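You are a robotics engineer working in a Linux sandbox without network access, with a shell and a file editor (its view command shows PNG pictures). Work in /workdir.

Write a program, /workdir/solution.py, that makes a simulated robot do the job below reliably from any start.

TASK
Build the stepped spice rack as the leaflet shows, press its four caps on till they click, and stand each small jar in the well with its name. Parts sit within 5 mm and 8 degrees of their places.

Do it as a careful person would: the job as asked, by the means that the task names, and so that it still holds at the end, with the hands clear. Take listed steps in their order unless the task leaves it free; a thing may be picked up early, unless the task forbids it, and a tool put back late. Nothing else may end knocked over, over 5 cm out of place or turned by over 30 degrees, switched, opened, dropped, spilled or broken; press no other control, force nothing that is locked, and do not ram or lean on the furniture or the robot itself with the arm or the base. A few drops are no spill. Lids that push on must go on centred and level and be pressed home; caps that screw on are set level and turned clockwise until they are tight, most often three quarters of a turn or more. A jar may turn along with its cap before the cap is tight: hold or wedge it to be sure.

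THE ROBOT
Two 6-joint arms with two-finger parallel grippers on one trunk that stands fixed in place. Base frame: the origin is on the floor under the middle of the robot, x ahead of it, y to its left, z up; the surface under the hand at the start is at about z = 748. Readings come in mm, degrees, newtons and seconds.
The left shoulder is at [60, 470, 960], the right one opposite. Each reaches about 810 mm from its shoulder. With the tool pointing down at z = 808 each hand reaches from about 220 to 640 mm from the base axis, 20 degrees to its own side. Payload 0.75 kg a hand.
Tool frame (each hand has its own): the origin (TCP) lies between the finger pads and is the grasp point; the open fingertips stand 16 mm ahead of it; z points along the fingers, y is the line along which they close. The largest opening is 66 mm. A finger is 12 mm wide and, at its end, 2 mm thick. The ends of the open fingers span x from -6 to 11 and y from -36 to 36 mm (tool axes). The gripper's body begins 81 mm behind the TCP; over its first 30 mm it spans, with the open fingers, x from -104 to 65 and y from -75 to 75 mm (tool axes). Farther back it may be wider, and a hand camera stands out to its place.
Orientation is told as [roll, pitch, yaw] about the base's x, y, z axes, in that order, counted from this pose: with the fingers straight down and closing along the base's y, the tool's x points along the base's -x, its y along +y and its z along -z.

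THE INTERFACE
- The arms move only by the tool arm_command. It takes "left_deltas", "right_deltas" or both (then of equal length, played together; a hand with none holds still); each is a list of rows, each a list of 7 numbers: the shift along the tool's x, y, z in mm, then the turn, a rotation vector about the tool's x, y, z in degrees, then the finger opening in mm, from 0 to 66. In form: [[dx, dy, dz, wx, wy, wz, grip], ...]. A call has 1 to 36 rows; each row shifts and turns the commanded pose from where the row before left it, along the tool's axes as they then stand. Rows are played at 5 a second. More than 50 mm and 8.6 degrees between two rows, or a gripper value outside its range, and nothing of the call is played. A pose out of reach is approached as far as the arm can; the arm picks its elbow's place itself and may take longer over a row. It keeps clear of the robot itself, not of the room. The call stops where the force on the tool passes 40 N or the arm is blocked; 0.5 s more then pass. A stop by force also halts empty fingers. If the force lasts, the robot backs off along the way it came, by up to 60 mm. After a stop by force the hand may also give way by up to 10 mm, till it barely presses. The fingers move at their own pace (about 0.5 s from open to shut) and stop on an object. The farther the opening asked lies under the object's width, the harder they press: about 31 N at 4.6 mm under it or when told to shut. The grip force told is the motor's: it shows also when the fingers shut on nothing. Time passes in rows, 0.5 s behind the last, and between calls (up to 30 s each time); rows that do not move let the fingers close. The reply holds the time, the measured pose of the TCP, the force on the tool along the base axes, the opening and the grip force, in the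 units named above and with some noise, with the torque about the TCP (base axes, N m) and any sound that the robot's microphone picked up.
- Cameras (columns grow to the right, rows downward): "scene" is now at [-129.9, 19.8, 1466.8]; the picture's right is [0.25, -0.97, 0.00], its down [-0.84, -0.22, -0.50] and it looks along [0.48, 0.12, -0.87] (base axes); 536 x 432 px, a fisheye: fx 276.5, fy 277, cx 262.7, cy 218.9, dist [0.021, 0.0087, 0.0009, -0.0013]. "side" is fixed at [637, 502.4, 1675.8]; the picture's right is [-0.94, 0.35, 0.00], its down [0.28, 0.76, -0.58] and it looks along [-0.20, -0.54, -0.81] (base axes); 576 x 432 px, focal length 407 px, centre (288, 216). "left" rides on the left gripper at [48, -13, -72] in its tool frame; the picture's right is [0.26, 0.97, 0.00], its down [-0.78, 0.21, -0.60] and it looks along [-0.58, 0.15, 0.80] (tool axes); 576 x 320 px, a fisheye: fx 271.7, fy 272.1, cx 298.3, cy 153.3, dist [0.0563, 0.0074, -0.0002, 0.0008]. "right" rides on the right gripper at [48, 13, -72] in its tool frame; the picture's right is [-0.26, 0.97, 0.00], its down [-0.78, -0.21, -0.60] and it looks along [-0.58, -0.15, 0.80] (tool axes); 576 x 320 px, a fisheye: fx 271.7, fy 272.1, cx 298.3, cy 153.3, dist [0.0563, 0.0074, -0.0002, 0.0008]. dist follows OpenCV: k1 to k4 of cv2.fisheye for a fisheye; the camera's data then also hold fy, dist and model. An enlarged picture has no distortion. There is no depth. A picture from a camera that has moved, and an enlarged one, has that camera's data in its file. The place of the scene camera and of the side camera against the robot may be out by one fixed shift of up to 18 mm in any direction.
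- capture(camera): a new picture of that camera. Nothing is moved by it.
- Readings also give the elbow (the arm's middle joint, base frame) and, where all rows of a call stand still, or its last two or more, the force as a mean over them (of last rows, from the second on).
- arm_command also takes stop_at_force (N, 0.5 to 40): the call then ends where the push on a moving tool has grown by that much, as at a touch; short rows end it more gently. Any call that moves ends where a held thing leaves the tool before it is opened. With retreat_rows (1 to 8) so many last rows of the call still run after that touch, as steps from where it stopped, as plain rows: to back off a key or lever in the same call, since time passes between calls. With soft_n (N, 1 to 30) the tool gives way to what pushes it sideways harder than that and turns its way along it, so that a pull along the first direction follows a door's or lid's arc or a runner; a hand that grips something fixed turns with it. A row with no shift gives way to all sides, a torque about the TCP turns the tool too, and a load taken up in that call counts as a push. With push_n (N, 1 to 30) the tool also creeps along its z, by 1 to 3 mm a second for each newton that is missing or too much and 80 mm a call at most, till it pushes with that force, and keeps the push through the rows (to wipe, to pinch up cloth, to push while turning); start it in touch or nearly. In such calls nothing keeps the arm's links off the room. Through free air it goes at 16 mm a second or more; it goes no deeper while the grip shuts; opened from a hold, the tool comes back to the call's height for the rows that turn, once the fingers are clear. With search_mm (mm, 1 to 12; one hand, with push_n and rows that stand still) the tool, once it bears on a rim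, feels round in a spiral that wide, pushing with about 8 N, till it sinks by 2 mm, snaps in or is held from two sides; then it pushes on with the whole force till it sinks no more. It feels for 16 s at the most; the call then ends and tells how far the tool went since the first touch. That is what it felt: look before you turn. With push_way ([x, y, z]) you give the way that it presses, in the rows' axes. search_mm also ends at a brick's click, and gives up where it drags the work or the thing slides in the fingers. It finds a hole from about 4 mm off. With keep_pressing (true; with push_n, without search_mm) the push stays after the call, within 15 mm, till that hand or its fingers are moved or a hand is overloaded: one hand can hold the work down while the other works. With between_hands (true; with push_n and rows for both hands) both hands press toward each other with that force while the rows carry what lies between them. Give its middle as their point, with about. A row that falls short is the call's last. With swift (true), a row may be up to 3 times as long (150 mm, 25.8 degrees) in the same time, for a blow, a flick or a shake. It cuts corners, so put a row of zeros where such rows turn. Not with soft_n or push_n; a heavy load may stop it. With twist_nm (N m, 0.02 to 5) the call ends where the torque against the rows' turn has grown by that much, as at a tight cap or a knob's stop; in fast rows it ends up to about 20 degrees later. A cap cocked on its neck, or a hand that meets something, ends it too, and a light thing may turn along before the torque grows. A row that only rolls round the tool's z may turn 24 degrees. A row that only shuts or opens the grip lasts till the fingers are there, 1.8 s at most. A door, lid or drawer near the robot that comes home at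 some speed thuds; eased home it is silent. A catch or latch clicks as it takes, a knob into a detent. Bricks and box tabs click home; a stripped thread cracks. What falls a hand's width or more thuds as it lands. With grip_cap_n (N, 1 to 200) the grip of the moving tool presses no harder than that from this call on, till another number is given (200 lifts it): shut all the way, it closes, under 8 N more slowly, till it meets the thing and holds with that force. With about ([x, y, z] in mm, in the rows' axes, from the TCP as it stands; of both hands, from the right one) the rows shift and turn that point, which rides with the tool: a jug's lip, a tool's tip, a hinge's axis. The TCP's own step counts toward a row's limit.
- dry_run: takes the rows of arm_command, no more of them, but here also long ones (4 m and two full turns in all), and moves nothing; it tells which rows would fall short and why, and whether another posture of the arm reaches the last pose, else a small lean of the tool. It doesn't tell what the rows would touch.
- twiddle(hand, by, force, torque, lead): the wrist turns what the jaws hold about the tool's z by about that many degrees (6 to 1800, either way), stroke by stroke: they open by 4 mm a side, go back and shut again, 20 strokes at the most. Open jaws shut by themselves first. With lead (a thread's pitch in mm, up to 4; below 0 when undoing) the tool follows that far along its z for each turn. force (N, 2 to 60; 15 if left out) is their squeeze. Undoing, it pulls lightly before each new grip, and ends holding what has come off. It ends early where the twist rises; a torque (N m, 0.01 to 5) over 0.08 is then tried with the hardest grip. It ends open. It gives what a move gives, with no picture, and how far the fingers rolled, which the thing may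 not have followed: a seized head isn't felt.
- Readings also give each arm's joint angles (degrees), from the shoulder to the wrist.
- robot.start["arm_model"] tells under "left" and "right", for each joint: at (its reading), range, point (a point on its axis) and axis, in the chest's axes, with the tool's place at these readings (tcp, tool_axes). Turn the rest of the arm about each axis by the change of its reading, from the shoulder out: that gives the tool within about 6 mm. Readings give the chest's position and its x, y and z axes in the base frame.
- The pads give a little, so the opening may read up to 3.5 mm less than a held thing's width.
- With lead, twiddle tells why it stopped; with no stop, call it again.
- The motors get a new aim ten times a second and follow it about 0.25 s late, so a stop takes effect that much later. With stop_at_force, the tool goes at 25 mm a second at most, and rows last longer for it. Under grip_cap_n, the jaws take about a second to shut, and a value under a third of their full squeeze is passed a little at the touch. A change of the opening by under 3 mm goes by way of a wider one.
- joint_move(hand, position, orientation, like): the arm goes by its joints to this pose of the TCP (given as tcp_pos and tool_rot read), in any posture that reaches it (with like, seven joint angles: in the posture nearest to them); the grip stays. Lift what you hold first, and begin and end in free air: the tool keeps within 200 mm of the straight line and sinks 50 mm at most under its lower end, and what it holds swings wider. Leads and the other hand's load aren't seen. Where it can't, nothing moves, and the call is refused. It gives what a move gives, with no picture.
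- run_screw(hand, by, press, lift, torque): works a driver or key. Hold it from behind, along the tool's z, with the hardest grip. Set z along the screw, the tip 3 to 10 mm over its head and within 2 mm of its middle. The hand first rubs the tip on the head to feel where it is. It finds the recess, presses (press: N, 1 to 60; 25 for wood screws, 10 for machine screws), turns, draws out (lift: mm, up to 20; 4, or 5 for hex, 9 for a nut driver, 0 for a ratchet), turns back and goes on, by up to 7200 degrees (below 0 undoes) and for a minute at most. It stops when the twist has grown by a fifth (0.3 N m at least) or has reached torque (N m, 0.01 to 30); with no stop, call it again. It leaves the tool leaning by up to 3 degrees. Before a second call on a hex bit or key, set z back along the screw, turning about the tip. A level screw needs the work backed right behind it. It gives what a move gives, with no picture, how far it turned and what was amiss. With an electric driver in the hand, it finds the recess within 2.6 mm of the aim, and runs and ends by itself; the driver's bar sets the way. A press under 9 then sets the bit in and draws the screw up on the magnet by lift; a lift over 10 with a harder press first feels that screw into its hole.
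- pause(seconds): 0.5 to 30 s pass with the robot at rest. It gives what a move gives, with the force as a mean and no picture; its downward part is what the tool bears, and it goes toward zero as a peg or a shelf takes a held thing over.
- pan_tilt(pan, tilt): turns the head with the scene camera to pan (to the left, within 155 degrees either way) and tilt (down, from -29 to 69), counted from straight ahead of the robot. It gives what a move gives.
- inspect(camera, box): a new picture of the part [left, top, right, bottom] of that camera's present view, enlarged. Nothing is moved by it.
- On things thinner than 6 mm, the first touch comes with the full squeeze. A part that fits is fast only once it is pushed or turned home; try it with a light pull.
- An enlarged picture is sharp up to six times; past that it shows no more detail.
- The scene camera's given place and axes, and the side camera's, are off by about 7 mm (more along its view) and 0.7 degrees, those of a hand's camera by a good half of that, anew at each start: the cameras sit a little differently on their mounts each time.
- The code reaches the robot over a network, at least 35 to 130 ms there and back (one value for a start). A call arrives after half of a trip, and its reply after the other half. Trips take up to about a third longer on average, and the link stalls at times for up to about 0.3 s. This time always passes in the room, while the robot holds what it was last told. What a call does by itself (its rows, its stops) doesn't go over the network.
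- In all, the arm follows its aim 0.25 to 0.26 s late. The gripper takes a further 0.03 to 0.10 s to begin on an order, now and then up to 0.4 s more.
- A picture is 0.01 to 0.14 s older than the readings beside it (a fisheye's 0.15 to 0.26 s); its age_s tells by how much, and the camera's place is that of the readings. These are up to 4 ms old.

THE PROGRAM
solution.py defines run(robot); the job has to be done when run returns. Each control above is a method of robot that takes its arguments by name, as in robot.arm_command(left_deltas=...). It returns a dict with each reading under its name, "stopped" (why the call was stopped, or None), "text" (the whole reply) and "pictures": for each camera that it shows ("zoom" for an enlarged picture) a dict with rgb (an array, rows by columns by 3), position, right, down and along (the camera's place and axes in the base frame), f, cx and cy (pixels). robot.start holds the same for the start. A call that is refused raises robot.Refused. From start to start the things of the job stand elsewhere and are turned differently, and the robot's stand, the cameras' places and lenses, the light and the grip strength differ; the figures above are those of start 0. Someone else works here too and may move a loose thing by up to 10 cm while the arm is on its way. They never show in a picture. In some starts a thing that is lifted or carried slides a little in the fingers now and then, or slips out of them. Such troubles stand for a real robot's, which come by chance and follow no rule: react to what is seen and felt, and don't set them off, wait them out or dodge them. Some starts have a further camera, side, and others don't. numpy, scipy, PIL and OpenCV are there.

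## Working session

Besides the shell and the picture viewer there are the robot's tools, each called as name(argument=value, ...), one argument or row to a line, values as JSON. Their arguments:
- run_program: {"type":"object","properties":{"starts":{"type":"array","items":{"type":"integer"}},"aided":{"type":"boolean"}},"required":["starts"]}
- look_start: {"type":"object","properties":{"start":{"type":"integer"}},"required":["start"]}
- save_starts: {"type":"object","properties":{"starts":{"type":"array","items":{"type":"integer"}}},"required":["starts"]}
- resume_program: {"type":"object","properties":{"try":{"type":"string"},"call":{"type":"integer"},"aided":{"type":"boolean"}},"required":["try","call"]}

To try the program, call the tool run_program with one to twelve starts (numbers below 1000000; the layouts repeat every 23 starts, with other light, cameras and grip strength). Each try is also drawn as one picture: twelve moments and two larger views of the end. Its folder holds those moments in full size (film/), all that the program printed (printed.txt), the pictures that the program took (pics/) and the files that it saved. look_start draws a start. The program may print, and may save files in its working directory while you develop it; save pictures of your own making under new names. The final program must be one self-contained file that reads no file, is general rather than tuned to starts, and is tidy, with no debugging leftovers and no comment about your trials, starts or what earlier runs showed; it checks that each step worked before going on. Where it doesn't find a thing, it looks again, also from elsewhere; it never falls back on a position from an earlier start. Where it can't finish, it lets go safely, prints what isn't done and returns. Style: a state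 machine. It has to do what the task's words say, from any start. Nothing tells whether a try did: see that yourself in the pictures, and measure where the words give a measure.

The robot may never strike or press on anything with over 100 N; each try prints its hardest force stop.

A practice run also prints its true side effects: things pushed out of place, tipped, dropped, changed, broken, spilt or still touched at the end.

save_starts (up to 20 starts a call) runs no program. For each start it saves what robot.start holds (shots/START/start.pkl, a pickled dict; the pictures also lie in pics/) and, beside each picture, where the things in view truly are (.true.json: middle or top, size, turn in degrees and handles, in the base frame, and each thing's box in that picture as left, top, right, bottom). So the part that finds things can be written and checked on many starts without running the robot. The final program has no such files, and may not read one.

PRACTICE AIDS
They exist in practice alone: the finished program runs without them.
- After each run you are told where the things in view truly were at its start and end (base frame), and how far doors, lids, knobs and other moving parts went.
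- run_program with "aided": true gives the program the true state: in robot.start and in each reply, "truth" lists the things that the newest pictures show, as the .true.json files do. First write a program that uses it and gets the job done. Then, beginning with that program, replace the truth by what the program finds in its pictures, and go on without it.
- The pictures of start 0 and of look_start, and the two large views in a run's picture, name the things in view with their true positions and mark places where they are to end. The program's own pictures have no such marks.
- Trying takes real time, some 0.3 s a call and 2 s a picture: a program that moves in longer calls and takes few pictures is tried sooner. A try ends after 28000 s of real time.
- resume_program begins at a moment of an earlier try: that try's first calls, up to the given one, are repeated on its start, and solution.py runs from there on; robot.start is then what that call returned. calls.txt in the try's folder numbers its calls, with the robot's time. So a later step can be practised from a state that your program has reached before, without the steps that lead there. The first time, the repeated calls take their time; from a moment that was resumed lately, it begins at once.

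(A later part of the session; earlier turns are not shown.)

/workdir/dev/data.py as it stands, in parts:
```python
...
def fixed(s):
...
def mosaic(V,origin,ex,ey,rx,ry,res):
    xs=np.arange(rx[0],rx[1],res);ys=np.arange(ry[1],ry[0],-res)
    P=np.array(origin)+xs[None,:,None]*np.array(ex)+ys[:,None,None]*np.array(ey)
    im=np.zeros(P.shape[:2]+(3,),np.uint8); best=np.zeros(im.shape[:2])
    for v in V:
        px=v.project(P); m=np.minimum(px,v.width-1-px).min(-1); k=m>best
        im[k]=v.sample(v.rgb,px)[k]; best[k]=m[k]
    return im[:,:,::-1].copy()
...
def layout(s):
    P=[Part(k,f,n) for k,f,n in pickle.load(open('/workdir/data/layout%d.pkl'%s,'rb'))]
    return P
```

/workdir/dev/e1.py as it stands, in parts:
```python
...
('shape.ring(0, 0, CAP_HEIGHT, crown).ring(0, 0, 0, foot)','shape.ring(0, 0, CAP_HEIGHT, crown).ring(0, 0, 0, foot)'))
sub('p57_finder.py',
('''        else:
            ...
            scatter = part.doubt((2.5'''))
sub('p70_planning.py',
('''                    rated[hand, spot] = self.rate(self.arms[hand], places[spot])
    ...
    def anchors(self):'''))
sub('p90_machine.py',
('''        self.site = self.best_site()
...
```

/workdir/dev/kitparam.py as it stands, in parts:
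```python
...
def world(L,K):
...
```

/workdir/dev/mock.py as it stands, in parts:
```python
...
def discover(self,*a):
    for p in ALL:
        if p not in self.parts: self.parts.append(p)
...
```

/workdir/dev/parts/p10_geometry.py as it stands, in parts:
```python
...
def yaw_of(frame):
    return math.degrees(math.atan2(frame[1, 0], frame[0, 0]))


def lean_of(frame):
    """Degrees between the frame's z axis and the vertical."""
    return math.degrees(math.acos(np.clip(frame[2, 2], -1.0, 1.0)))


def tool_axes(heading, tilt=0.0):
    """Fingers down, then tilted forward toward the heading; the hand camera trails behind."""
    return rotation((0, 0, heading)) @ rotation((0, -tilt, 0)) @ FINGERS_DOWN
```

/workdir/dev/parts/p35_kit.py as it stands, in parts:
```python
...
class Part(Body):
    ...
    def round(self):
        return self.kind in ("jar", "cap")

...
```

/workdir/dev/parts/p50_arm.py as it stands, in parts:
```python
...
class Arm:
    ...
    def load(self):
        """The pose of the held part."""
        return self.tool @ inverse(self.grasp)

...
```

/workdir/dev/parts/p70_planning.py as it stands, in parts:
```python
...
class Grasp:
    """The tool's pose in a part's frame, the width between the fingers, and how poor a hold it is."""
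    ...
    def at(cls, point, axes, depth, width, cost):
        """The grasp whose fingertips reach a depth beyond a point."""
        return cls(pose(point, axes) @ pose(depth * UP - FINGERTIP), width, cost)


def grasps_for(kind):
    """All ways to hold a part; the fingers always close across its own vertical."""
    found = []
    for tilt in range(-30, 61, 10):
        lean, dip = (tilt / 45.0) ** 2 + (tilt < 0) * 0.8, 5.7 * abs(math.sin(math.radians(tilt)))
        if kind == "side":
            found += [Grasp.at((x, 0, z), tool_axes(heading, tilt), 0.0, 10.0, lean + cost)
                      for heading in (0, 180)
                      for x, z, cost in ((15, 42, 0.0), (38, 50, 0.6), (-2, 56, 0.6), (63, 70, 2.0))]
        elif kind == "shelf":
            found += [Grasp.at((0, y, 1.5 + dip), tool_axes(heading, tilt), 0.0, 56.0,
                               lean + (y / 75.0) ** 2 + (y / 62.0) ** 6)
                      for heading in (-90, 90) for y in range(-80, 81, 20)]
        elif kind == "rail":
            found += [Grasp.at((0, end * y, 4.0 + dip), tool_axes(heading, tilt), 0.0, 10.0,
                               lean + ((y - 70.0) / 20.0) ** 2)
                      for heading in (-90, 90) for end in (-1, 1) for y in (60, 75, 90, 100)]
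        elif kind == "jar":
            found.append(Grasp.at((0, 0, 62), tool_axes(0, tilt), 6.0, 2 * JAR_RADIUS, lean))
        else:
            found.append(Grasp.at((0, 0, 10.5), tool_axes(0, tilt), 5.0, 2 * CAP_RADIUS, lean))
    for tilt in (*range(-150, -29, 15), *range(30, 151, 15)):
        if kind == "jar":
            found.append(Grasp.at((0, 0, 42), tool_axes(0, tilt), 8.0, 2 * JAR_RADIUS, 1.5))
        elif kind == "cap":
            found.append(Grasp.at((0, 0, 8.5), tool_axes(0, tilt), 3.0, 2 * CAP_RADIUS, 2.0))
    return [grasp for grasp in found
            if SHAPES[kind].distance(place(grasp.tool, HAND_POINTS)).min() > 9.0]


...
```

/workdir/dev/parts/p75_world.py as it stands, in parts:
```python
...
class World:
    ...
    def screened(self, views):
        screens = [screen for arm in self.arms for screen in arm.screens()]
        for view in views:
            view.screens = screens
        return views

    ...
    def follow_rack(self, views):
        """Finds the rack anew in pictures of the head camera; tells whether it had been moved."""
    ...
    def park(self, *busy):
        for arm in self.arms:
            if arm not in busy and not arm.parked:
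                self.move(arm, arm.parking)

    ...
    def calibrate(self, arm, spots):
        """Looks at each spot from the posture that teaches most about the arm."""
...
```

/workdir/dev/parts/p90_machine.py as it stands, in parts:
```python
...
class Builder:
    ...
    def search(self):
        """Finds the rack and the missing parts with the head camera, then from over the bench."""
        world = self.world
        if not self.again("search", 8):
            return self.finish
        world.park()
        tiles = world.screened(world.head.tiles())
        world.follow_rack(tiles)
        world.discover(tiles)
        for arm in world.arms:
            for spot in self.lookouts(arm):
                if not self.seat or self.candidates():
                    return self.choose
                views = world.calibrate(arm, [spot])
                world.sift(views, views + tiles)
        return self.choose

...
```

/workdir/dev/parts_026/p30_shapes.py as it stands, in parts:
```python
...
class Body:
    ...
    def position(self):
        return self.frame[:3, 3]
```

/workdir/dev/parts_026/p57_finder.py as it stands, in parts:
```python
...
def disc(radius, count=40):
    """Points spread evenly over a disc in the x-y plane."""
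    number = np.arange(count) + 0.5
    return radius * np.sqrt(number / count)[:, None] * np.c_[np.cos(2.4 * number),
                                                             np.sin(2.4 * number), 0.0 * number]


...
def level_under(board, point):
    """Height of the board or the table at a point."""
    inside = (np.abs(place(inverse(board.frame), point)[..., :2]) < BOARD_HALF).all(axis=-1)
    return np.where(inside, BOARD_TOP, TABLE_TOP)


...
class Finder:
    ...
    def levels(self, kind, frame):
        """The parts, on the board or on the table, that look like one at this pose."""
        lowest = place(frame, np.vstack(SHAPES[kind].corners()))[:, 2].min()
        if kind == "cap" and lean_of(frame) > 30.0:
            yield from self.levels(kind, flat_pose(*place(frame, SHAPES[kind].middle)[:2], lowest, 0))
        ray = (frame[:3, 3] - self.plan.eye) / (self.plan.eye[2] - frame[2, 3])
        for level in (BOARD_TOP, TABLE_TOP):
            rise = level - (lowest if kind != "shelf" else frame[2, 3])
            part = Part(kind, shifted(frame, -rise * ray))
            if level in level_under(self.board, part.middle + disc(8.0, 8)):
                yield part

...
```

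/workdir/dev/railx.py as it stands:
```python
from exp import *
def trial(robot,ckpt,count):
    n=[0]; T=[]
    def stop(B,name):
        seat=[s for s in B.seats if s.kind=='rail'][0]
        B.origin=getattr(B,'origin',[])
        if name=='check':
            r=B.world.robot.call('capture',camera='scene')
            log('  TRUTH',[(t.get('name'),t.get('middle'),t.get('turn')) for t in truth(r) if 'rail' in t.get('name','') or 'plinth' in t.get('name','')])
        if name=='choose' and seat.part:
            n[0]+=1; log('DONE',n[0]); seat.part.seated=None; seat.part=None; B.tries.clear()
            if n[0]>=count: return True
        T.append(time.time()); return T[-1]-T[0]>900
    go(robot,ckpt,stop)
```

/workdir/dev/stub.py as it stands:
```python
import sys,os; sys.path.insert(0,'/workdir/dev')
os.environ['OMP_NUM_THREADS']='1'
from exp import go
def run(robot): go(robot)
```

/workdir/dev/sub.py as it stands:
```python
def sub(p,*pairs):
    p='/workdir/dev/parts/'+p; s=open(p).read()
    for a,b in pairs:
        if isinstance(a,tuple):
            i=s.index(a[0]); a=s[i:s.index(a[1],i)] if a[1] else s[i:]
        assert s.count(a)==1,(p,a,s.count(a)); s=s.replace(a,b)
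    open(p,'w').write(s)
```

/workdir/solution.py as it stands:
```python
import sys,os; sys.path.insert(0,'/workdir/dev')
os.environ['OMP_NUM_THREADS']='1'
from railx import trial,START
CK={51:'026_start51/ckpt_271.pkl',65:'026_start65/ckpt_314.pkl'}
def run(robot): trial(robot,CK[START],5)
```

```bash
cd /workdir/dev; cat data.py; ls ../shots/14 ../shots/14/pics; ls ../runs | grep "start14\|start37\|start60"
```

```text
from viz import *
import json,glob
def tiles(s):
    wide,V,arms=pickle.load(open('/workdir/data/tiles%d.pkl'%s,'rb'))
    for v in V+[wide]: v.tone=cv2.GaussianBlur(v.rgb.astype(np.float32)+24.0,(0,0),0.7)
    return wide,V
def true(s):
    T={}
    for f in sorted(glob.glob(f'/workdir/shots/{s%23}/pics/*.true.json')):
        for t in json.load(open(f))['things']: T[(t['name'],tuple(t['centre']))]=t
    return list(T.values())
KINDS=('plinth','side','shelf','rail','jar')
def true_parts(s):
    P=[]
    for t in true(s):
        n=t['name'];x,y,z=t['centre']
        k=[k for k in KINDS if k in n][0]
        p=Part(k,flat_pose(x,y,z-35 if k=='jar' else 760,t['yaw']+90),n); p.t=t; P.append(p)
    return P
def fixed(s):
    import os
    wide,V=tiles(s); f='/workdir/data/corr%d.npy'%s
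    if not os.path.exists(f):
        P=[p for p in true_parts(s) if not p.t['tilt']]
        U=Unknown(V,spread(12,.7)); F=Fit(V,P,[U]).run(3000)
        Us=[Unknown(p,p.scatter((.5,.5,0),(0,0,.4))) for p in P]; F=Fit(V,P,[Unknown(V,spread(2,.2))]+Us).run(0)
        print(s,F.support(),twist_between(V[0].told,V[0].frame))
        np.save(f,V[0].frame@inverse(V[0].told))
    C=np.load(f)
    for v in V+[wide]: v.frame=C@v.told
    return wide,V
def mosaic(V,origin,ex,ey,rx,ry,res):
    xs=np.arange(rx[0],rx[1],res);ys=np.arange(ry[1],ry[0],-res)
    P=np.array(origin)+xs[None,:,None]*np.array(ex)+ys[:,None,None]*np.array(ey)
    im=np.zeros(P.shape[:2]+(3,),np.uint8); best=np.zeros(im.shape[:2])
    for v in V:
        px=v.project(P); m=np.minimum(px,v.width-1-px).min(-1); k=m>best
        im[k]=v.sample(v.rgb,px)[k]; best[k]=m[k]
    return im[:,:,::-1].copy()
class FakeRobot:
    Refused=KeyError
    def __init__(s): s.start=pickle.load(open('/workdir/shots/0/start.pkl','rb'))
def layout(s):
    P=[Part(k,f,n) for k,f,n in pickle.load(open('/workdir/data/layout%d.pkl'%s,'rb'))]
    return P
../shots/14:
pics
start.pkl

../shots/14/pics:
000_left.json
000_left.png
000_left.true.json
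000_right.json
000_right.png
000_right.true.json
000_scene.json
000_scene.png
000_scene.true.json
000_side.json
000_side.png
000_side.true.json
006_start14
019_start14
026_start37
```

```bash
cd /workdir/dev; cat > t40.py <<'E'
from data import *
P=layout(14)
for p in P:
    if p.kind in('cap','board','plinth'): print(p.name,p.position.round(),round(lean_of(p.frame)),round(yaw_of(p.frame),1))
wide,V=fixed(14)
im=mosaic(V,(0,0,760),(0,-1,0),(1,0,0),(150,550),(330,700),0.4)
cv2.imwrite('/workdir/v/a.png',im)
E
python t40.py; grep "STEP.*cap" ../runs/026_start37/log.txt
```

```text
board [531.  94. 760.] 0 0.0
cap [ 411. -389.  748.] 0 0.0
cap [ 556. -336.  748.] 0 0.0
cap [ 483. -190.  760.] 0 0.0
cap [482. -93. 760.] 0 0.0
plinth [591.  95. 760.] 0 0.0
STEP left cap of the light shelf cost 12.0 [('right', 393.0, 15.0), ('left', 521.0, 244.0)] grasp [ 0.  0. 23.] tilt 10
STEP left cap of the light shelf cost 5.8 [('left', 521.0, 244.0)] grasp [ 2.  0. 23.] tilt 10
STEP right cap of the light shelf cost 6.0 [('right', 524.0, -46.0)] grasp [ 0.  0. 23.] tilt 20
STEP left cap of the dark shelf cost 12.7 [('right', 393.0, -10.0), ('left', 584.0, 245.0)] grasp [ 2.  0. 23.] tilt 20
STEP left cap of the dark shelf cost 5.9 [('left', 584.0, 245.0)] grasp [ 0.  0. 23.] tilt 20
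STEP right cap of the dark shelf cost 6.5 [('right', 586.0, -45.0)] grasp [-4.  0. 22.] tilt 40
```

View /workdir/v/a.png

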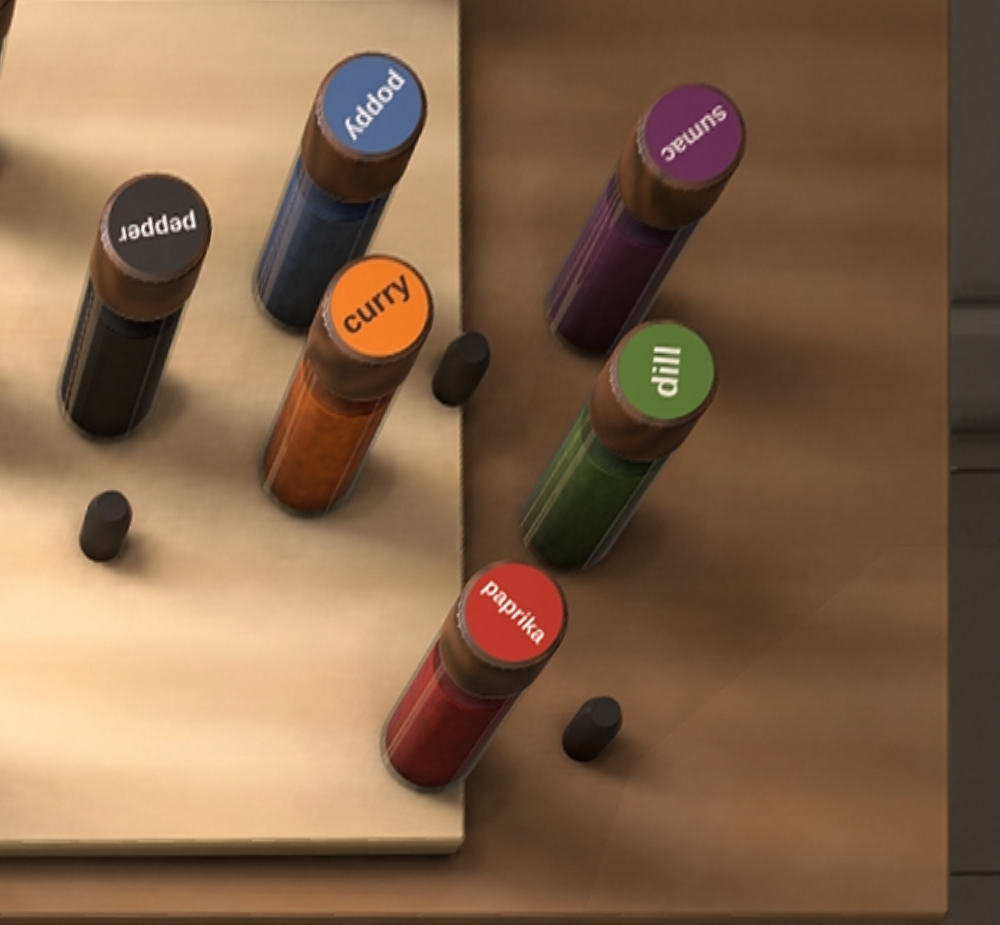

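```bash
cd /workdir/dev; cat sub.py; python - <<'E'
from sub import sub
sub('p57_finder.py',
("""            if level in level_under(self.board, part.middle + disc(8.0, 8)):
                yield part""",
"""            ground = level_under(self.board, part.middle + disc(5.0 if part.round else 8.0, 8))
            if level == ground.max() or (level in ground and not part.round):
                yield part"""))
sub('p90_machine.py',
("""        world.park()
        tiles = world.screened(world.head.tiles())
        world.follow_rack(tiles)
        world.discover(tiles)
""","""        spots = [self.part.position] if self.part and self.tries[self.seat, "search"] > 2 else []
        witnesses = [view for arm in world.arms for view in world.calibrate(arm, spots)]
        world.park()
        tiles = world.screened(world.head.tiles())
        world.follow_rack(tiles)
        world.discover(tiles, witnesses)
"""))
E
ls t*.py; sleep 500; cat ../v/allmock.txt
```

```text
def sub(p,*pairs):
    p='/workdir/dev/parts/'+p; s=open(p).read()
    for a,b in pairs:
        if isinstance(a,tuple):
            i=s.index(a[0]); a=s[i:s.index(a[1],i)] if a[1] else s[i:]
        assert s.count(a)==1,(p,a,s.count(a)); s=s.replace(a,b)
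    open(p,'w').write(s)
t1.py
t10.py
t11.py
t12.py
t13.py
t14.py
t15.py
t16.py
t17.py
t18.py
t19.py
t2.py
t20.py
t21.py
t22.py
t23.py
t24.py
t25.py
t26.py
t27.py
t28.py
t29.py
t3.py
t30.py
t31.py
t32.py
t33.py
t34.py
t35.py
t36.py
t37.py
t38.py
t39.py
t4.py
t40.py
t41.py
t42.py
t43.py
t5.py
t6.py
t6b.py
t7.py
t8.py
t9.py
```

```bash
cd /workdir; grep -h "STOP" runs/0*/log.txt | sed 's/[0-9.]\+/N/g' | sort | uniq -c | sort -rn | head -20; grep -c "\[lose" runs/02[0-6]*/log.txt | tr '\n' ' '; cat v/allmock.txt
```

```text
     10    STOP arm_command stopped in row N (left hand): the force on the tool passed its limit at N N (the readings are from after the stop); the commanded pose is now the measured one
runs/020_start17/log.txt:0 runs/020_start18/log.txt:0 runs/020_start21/log.txt:0 runs/020_start22/log.txt:0 runs/021_start23/log.txt:0 runs/021_start24/log.txt:0 runs/021_start26/log.txt:0 runs/021_start29/log.txt:0 runs/022_start0/log.txt:0 runs/022_start13/log.txt:0 runs/022_start4/log.txt:0 runs/022_start6/log.txt:0 runs/023_start18/log.txt:2 runs/023_start4/log.txt:0 runs/023_start6/log.txt:0 runs/024_start0/log.txt:1 runs/024_start18/log.txt:0 runs/024_start22/log.txt:1 runs/024_start4/log.txt:2 runs/024_start6/log.txt:0 runs/025_start13/log.txt:0 runs/025_start46/log.txt:2 runs/025_start48/log.txt:9 runs/025_start51/log.txt:5 runs/025_start52/log.txt:1 runs/025_start61/log.txt:1 runs/025_start62/log.txt:2 runs/025_start65/log.txt:0 runs/026_start30/log.txt:0 runs/026_start37/log.txt:0 runs/026_start38/log.txt:0 runs/026_start46/log.txt:0 runs/026_start48/log.txt:0 runs/026_start51/log.txt:0 runs/026_start62/log.txt:0 runs/026_start65/log.txt:0 
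```

```bash
cd /workdir; for i in $(seq 55); do [ -s v/allmock.txt ] && break; sleep 10; done; cat v/allmock.txt; echo; cat /tmp/a.txt /tmp/b.txt | cut -c1-200
```

```text
19: Not done: right cap of the dark shelf, rail, rose jar, sumac jar, curry jar, poppy jar, cinnamon jar, pepper jar, turmeric jar, dill jar, paprika |14: Not done: right cap of the dark shelf, rail, rose jar, sumac jar, curry jar, poppy jar, cinnamon jar, pepper jar, turmeric jar, dill jar, paprika |12: left: cap [ 357. -112.  748.] 0 pick 0.4 put None [] left: cap [473. 100. 760.] 0 pick 0.1 put None [('plinth', 21)] left: cap [ 595. -130.  760.]|0: ok 256 |2: ok 286 |3: ok 267 |5: ok 275 |7: ok 236 |8: ok 267 |9: ok 277 |10: Not done: right cap of the dark shelf, rail, rose jar, sumac jar, curry jar, poppy jar, cinnamon jar, pepper jar, turmeric jar, dill jar, paprika |11: ok 282 |16: ok 324 |15: ok 278 |21: ok 266 |22: ok 296 |1: ok 276 |4: ok 262 |6: ok 272 |13: ok 255 |17: ok 235 |18: ok 270 |20: ok 244 |
19: Not done: right cap of the dark shelf, rail, rose jar, sumac jar, curry jar, poppy jar, cinnamon jar, pepper jar, turmeric jar, dill jar, paprika jar, salt jar 139 left: cap [ 355. -322.  748.] 0 
14: Not done: right cap of the dark shelf, rail, rose jar, sumac jar, curry jar, poppy jar, cinnamon jar, pepper jar, turmeric jar, dill jar, paprika jar, salt jar 149 left: cap [ 556. -336.  748.] 0 
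12: left: cap [ 357. -112.  748.] 0 pick 0.4 put None [] left: cap [473. 100. 760.] 0 pick 0.1 put None [('plinth', 21)] left: cap [ 595. -130.  760.] 0 pick 1.2 put None [('plinth', 57)] 
0: The rack is built and filled. 256 
2: The rack is built and filled. 286 
3: The rack is built and filled. 267 
5: The rack is built and filled. 275 
7: The rack is built and filled. 236 
8: The rack is built and filled. 267 
9: The rack is built and filled. 277 
10: Not done: right cap of the dark shelf, rail, rose jar, sumac jar, curry jar, poppy jar, cinnamon jar, pepper jar, turmeric jar, dill jar, paprika jar, salt jar 103 left: cap [ 318. -336.  748.] 0 
11: The rack is built and filled. 282 
16: The rack is built and filled. 324 
15: The rack is built and filled. 278 
21: The rack is built and filled. 266 
22: The rack is built and filled. 296 
1: The rack is built and filled. 276 
4: The rack is built and filled. 262 
6: The rack is built and filled. 272 
13: The rack is built and filled. 255 
17: The rack is built and filled. 235 
18: The rack is built and filled. 270 
20: The rack is built and filled. 244 
```

```bash
cd /workdir/dev; grep "^19\|^10" /tmp/a.txt | cut -c170-500; cat > t44.py <<'E'
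from data import *
ims=[]
for L,(x,y) in ((19,(355,-322)),(10,(318,-336))):
    P=layout(L)
    for p in P:
        if p.kind in('cap','board','plinth'): print(L,p.name,p.position.round(),round(lean_of(p.frame)),round(yaw_of(p.frame),1))
    wide,V=fixed(L)
    ims.append(mosaic(V,(0,0,760),(0,-1,0),(1,0,0),(-y-110,-y+110),(x-90,x+130),0.4))
cv2.imwrite('/workdir/v/a.png',np.hstack(ims))
E
python t44.py
```

```text
eft: cap [ 355. -322.  748.] 0 pick None put 1.2 [] 
eft: cap [ 318. -336.  748.] 0 pick None put 0.4 [('salt', 53)] 
19 board [545.  77. 760.] 0 -2.0
19 cap [ 489. -118.  760.] 0 0.0
19 cap [ 362. -408.  748.] 0 0.0
19 cap [ 355. -322.  748.] 0 0.0
19 cap [ 414. -134.  769.] 90 79.6
19 plinth [606.  76. 760.] 0 -2.0
10 board [482. -61. 760.] 0 0.0
10 cap [ 318. -336.  748.] 0 0.0
10 cap [ 459. -505.  769.] 90 85.9
10 cap [ 374. -486.  769.] 90 45.6
10 cap [ 628. -437.  760.] 0 0.0
10 plinth [543. -62. 760.] 0 0.0
```

View /workdir/v/a.png

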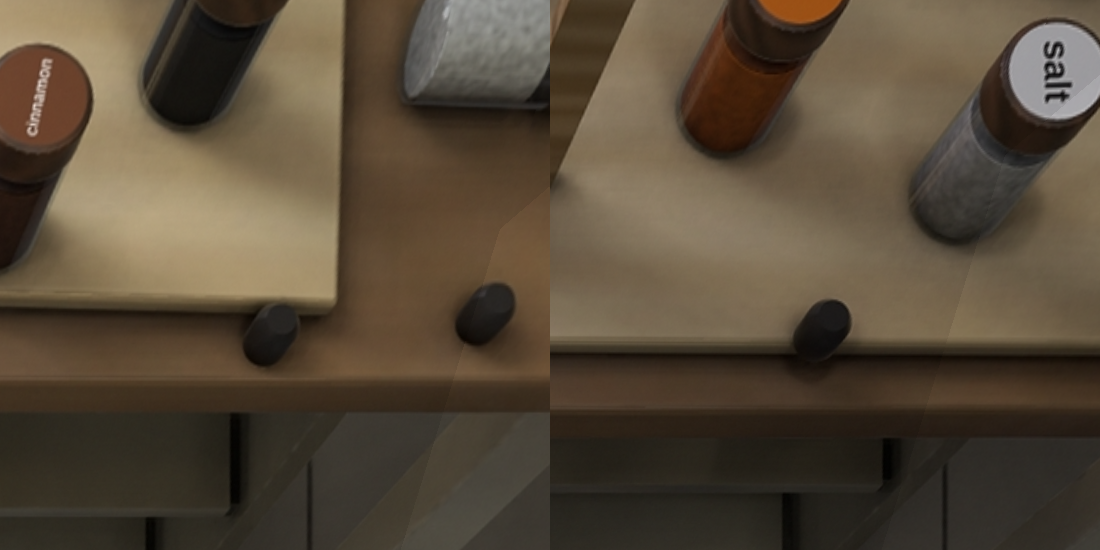

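```bash
cd /workdir/dev; python - <<'E'
from sub import sub
sub('p70_planning.py',
("""            found.append(Grasp.at((0, 0, 10.5), tool_axes(0, tilt), 5.0, 2 * CAP_RADIUS, lean))
""","""            found += [Grasp.at((x, 0, 10.5 + abs(x) / 2), tool_axes(0, tilt), 5.0, 2 * CAP_RADIUS,
                               lean + abs(x)) for x in (0, -3, 3)]
"""))
E
cat > t45.py <<'E'
from data import *
for L,(x,y) in ((14,(556,-336)),(10,(318,-336))):
    P=pickle.load(open('/workdir/data/layout%d.pkl'%L,'rb'))
    eye=np.array([-130,20,1467.])
    for k,f,n in P:
        if k=='cap' and abs(f[0,3]-x)<2 and abs(f[1,3]-y)<2:
            r=(f[:3,3]-eye)/(eye[2]-f[2,3]); f[:3,3]-=12*r; print(f[:3,3])
    pickle.dump(P,open('/workdir/data/layout%d.pkl'%L,'wb'))
E
python t45.py; (python mock.py 19 | tail -3; python mock.py 10 | tail -3) & python mock.py 14 | tail -3; wait; grep STEP /tmp/mock19.txt | cut -c1-150
```

```text
[ 544.17 -330.24  760.06]
[ 310.97 -330.53  760.04]
The rack is built and filled.
322
The rack is built and filled.
340
The rack is built and filled.
246
STEP left side cost 5.4 [('left', 611.0, 221.0)] grasp [11.  0. 59.] tilt 30
STEP right side cost 16.3 [('right', 443.0, -144.0), ('right', 601.0, -69.0)] grasp [39. -0. 67.] tilt 40
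STEP right side cost 9.7 [('right', 601.0, -69.0)] grasp [-9.  0. 72.] tilt 40
STEP light shelf cost 6.1 [('left', 534.0, 70.0)] grasp [-0. 21. 20.] tilt 20
STEP dark shelf cost 15.0 [('left', 584.0, 451.0), ('left', 597.0, 79.0)] grasp [ 0.  4. 18.] tilt 30
STEP dark shelf cost 8.6 [('left', 597.0, 79.0)] grasp [ 0. 72. 16.] tilt 30
STEP left cap of the light shelf cost 5.8 [('left', 514.0, 214.0)] grasp [ 4.  0. 22.] tilt 0
STEP right cap of the light shelf cost 6.2 [('right', 554.0, -73.0)] grasp [-2.  0. 23.] tilt 30
STEP left cap of the dark shelf cost 12.2 [('right', 392.0, -27.0), ('left', 577.0, 223.0)] grasp [ 2.  0. 23.] tilt 20
STEP left cap of the dark shelf cost 6.0 [('left', 577.0, 223.0)] grasp [ 0.  0. 23.] tilt 20
STEP right cap of the dark shelf cost 14.9 [('right', 617.0, -65.0)] grasp [-7.  0. 24.] tilt 40
STEP rail cost 9.0 [('left', 639.0, 85.0)] grasp [-0. 97. 23.] tilt 40
STEP rose jar cost 6.2 [('right', 611.0, -22.0)] grasp [-5.  0. 72.] tilt 50
STEP sumac jar cost 13.6 [('right', 415.0, -78.0), ('left', 604.0, 28.0)] grasp [-3.  0. 73.] tilt 50
STEP sumac jar cost 6.2 [('left', 604.0, 28.0)] grasp [-5.  0. 72.] tilt 50
STEP curry jar cost 11.9 [('right', 415.0, -78.0), ('left', 597.0, 79.0)] grasp [ 4.  0. 72.] tilt 30
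STEP curry jar cost 5.8 [('left', 597.0, 79.0)] grasp [-1.  0. 73.] tilt 30
STEP poppy jar cost 12.6 [('right', 415.0, -78.0), ('left', 590.0, 129.0)] grasp [ 1.  0. 73.] tilt 30
STEP poppy jar cost 5.6 [('left', 590.0, 129.0)] grasp [-1.  0. 73.] tilt 30
STEP cinnamon jar cost 14.2 [('left', 583.0, 180.0)] grasp [-7.  0. 71.] tilt 60
STEP pepper jar cost 5.5 [('right', 548.0, -31.0)] grasp [-1.  0. 73.] tilt 30
STEP turmeric jar cost 7.4 [('right', 541.0, 20.0)] grasp [-3.  0. 73.] tilt 40
STEP dill jar cost 11.7 [('right', 415.0, -78.0), ('left', 534.0, 70.0)] grasp [ 1.  0. 73.] tilt 30
STEP dill jar cost 5.6 [('left', 534.0, 70.0)] grasp [-1.  0. 73.] tilt 30
STEP paprika jar cost 12.1 [('right', 415.0, -78.0), ('left', 527.0, 121.0)] grasp [ 4.  0. 72.] tilt 30
STEP paprika jar cost 5.6 [('left', 527.0, 121.0)] grasp [-1.  0. 73.] tilt 30
STEP salt jar cost 14.6 [('right', 460.0, 47.0), ('left', 520.0, 171.0)] grasp [-5.  0. 72.] tilt 50
STEP salt jar cost 6.2 [('left', 520.0, 171.0)] grasp [-5.  0. 72.] tilt 50
```

```bash
cd /workdir; cp dev/stub.py solution.py; rm -rf dev/parts_029; cp -r dev/parts dev/parts_029; df -h /workdir | tail -1
```

```text
/dev/vda        252G  5.3G   76G   7% /
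```

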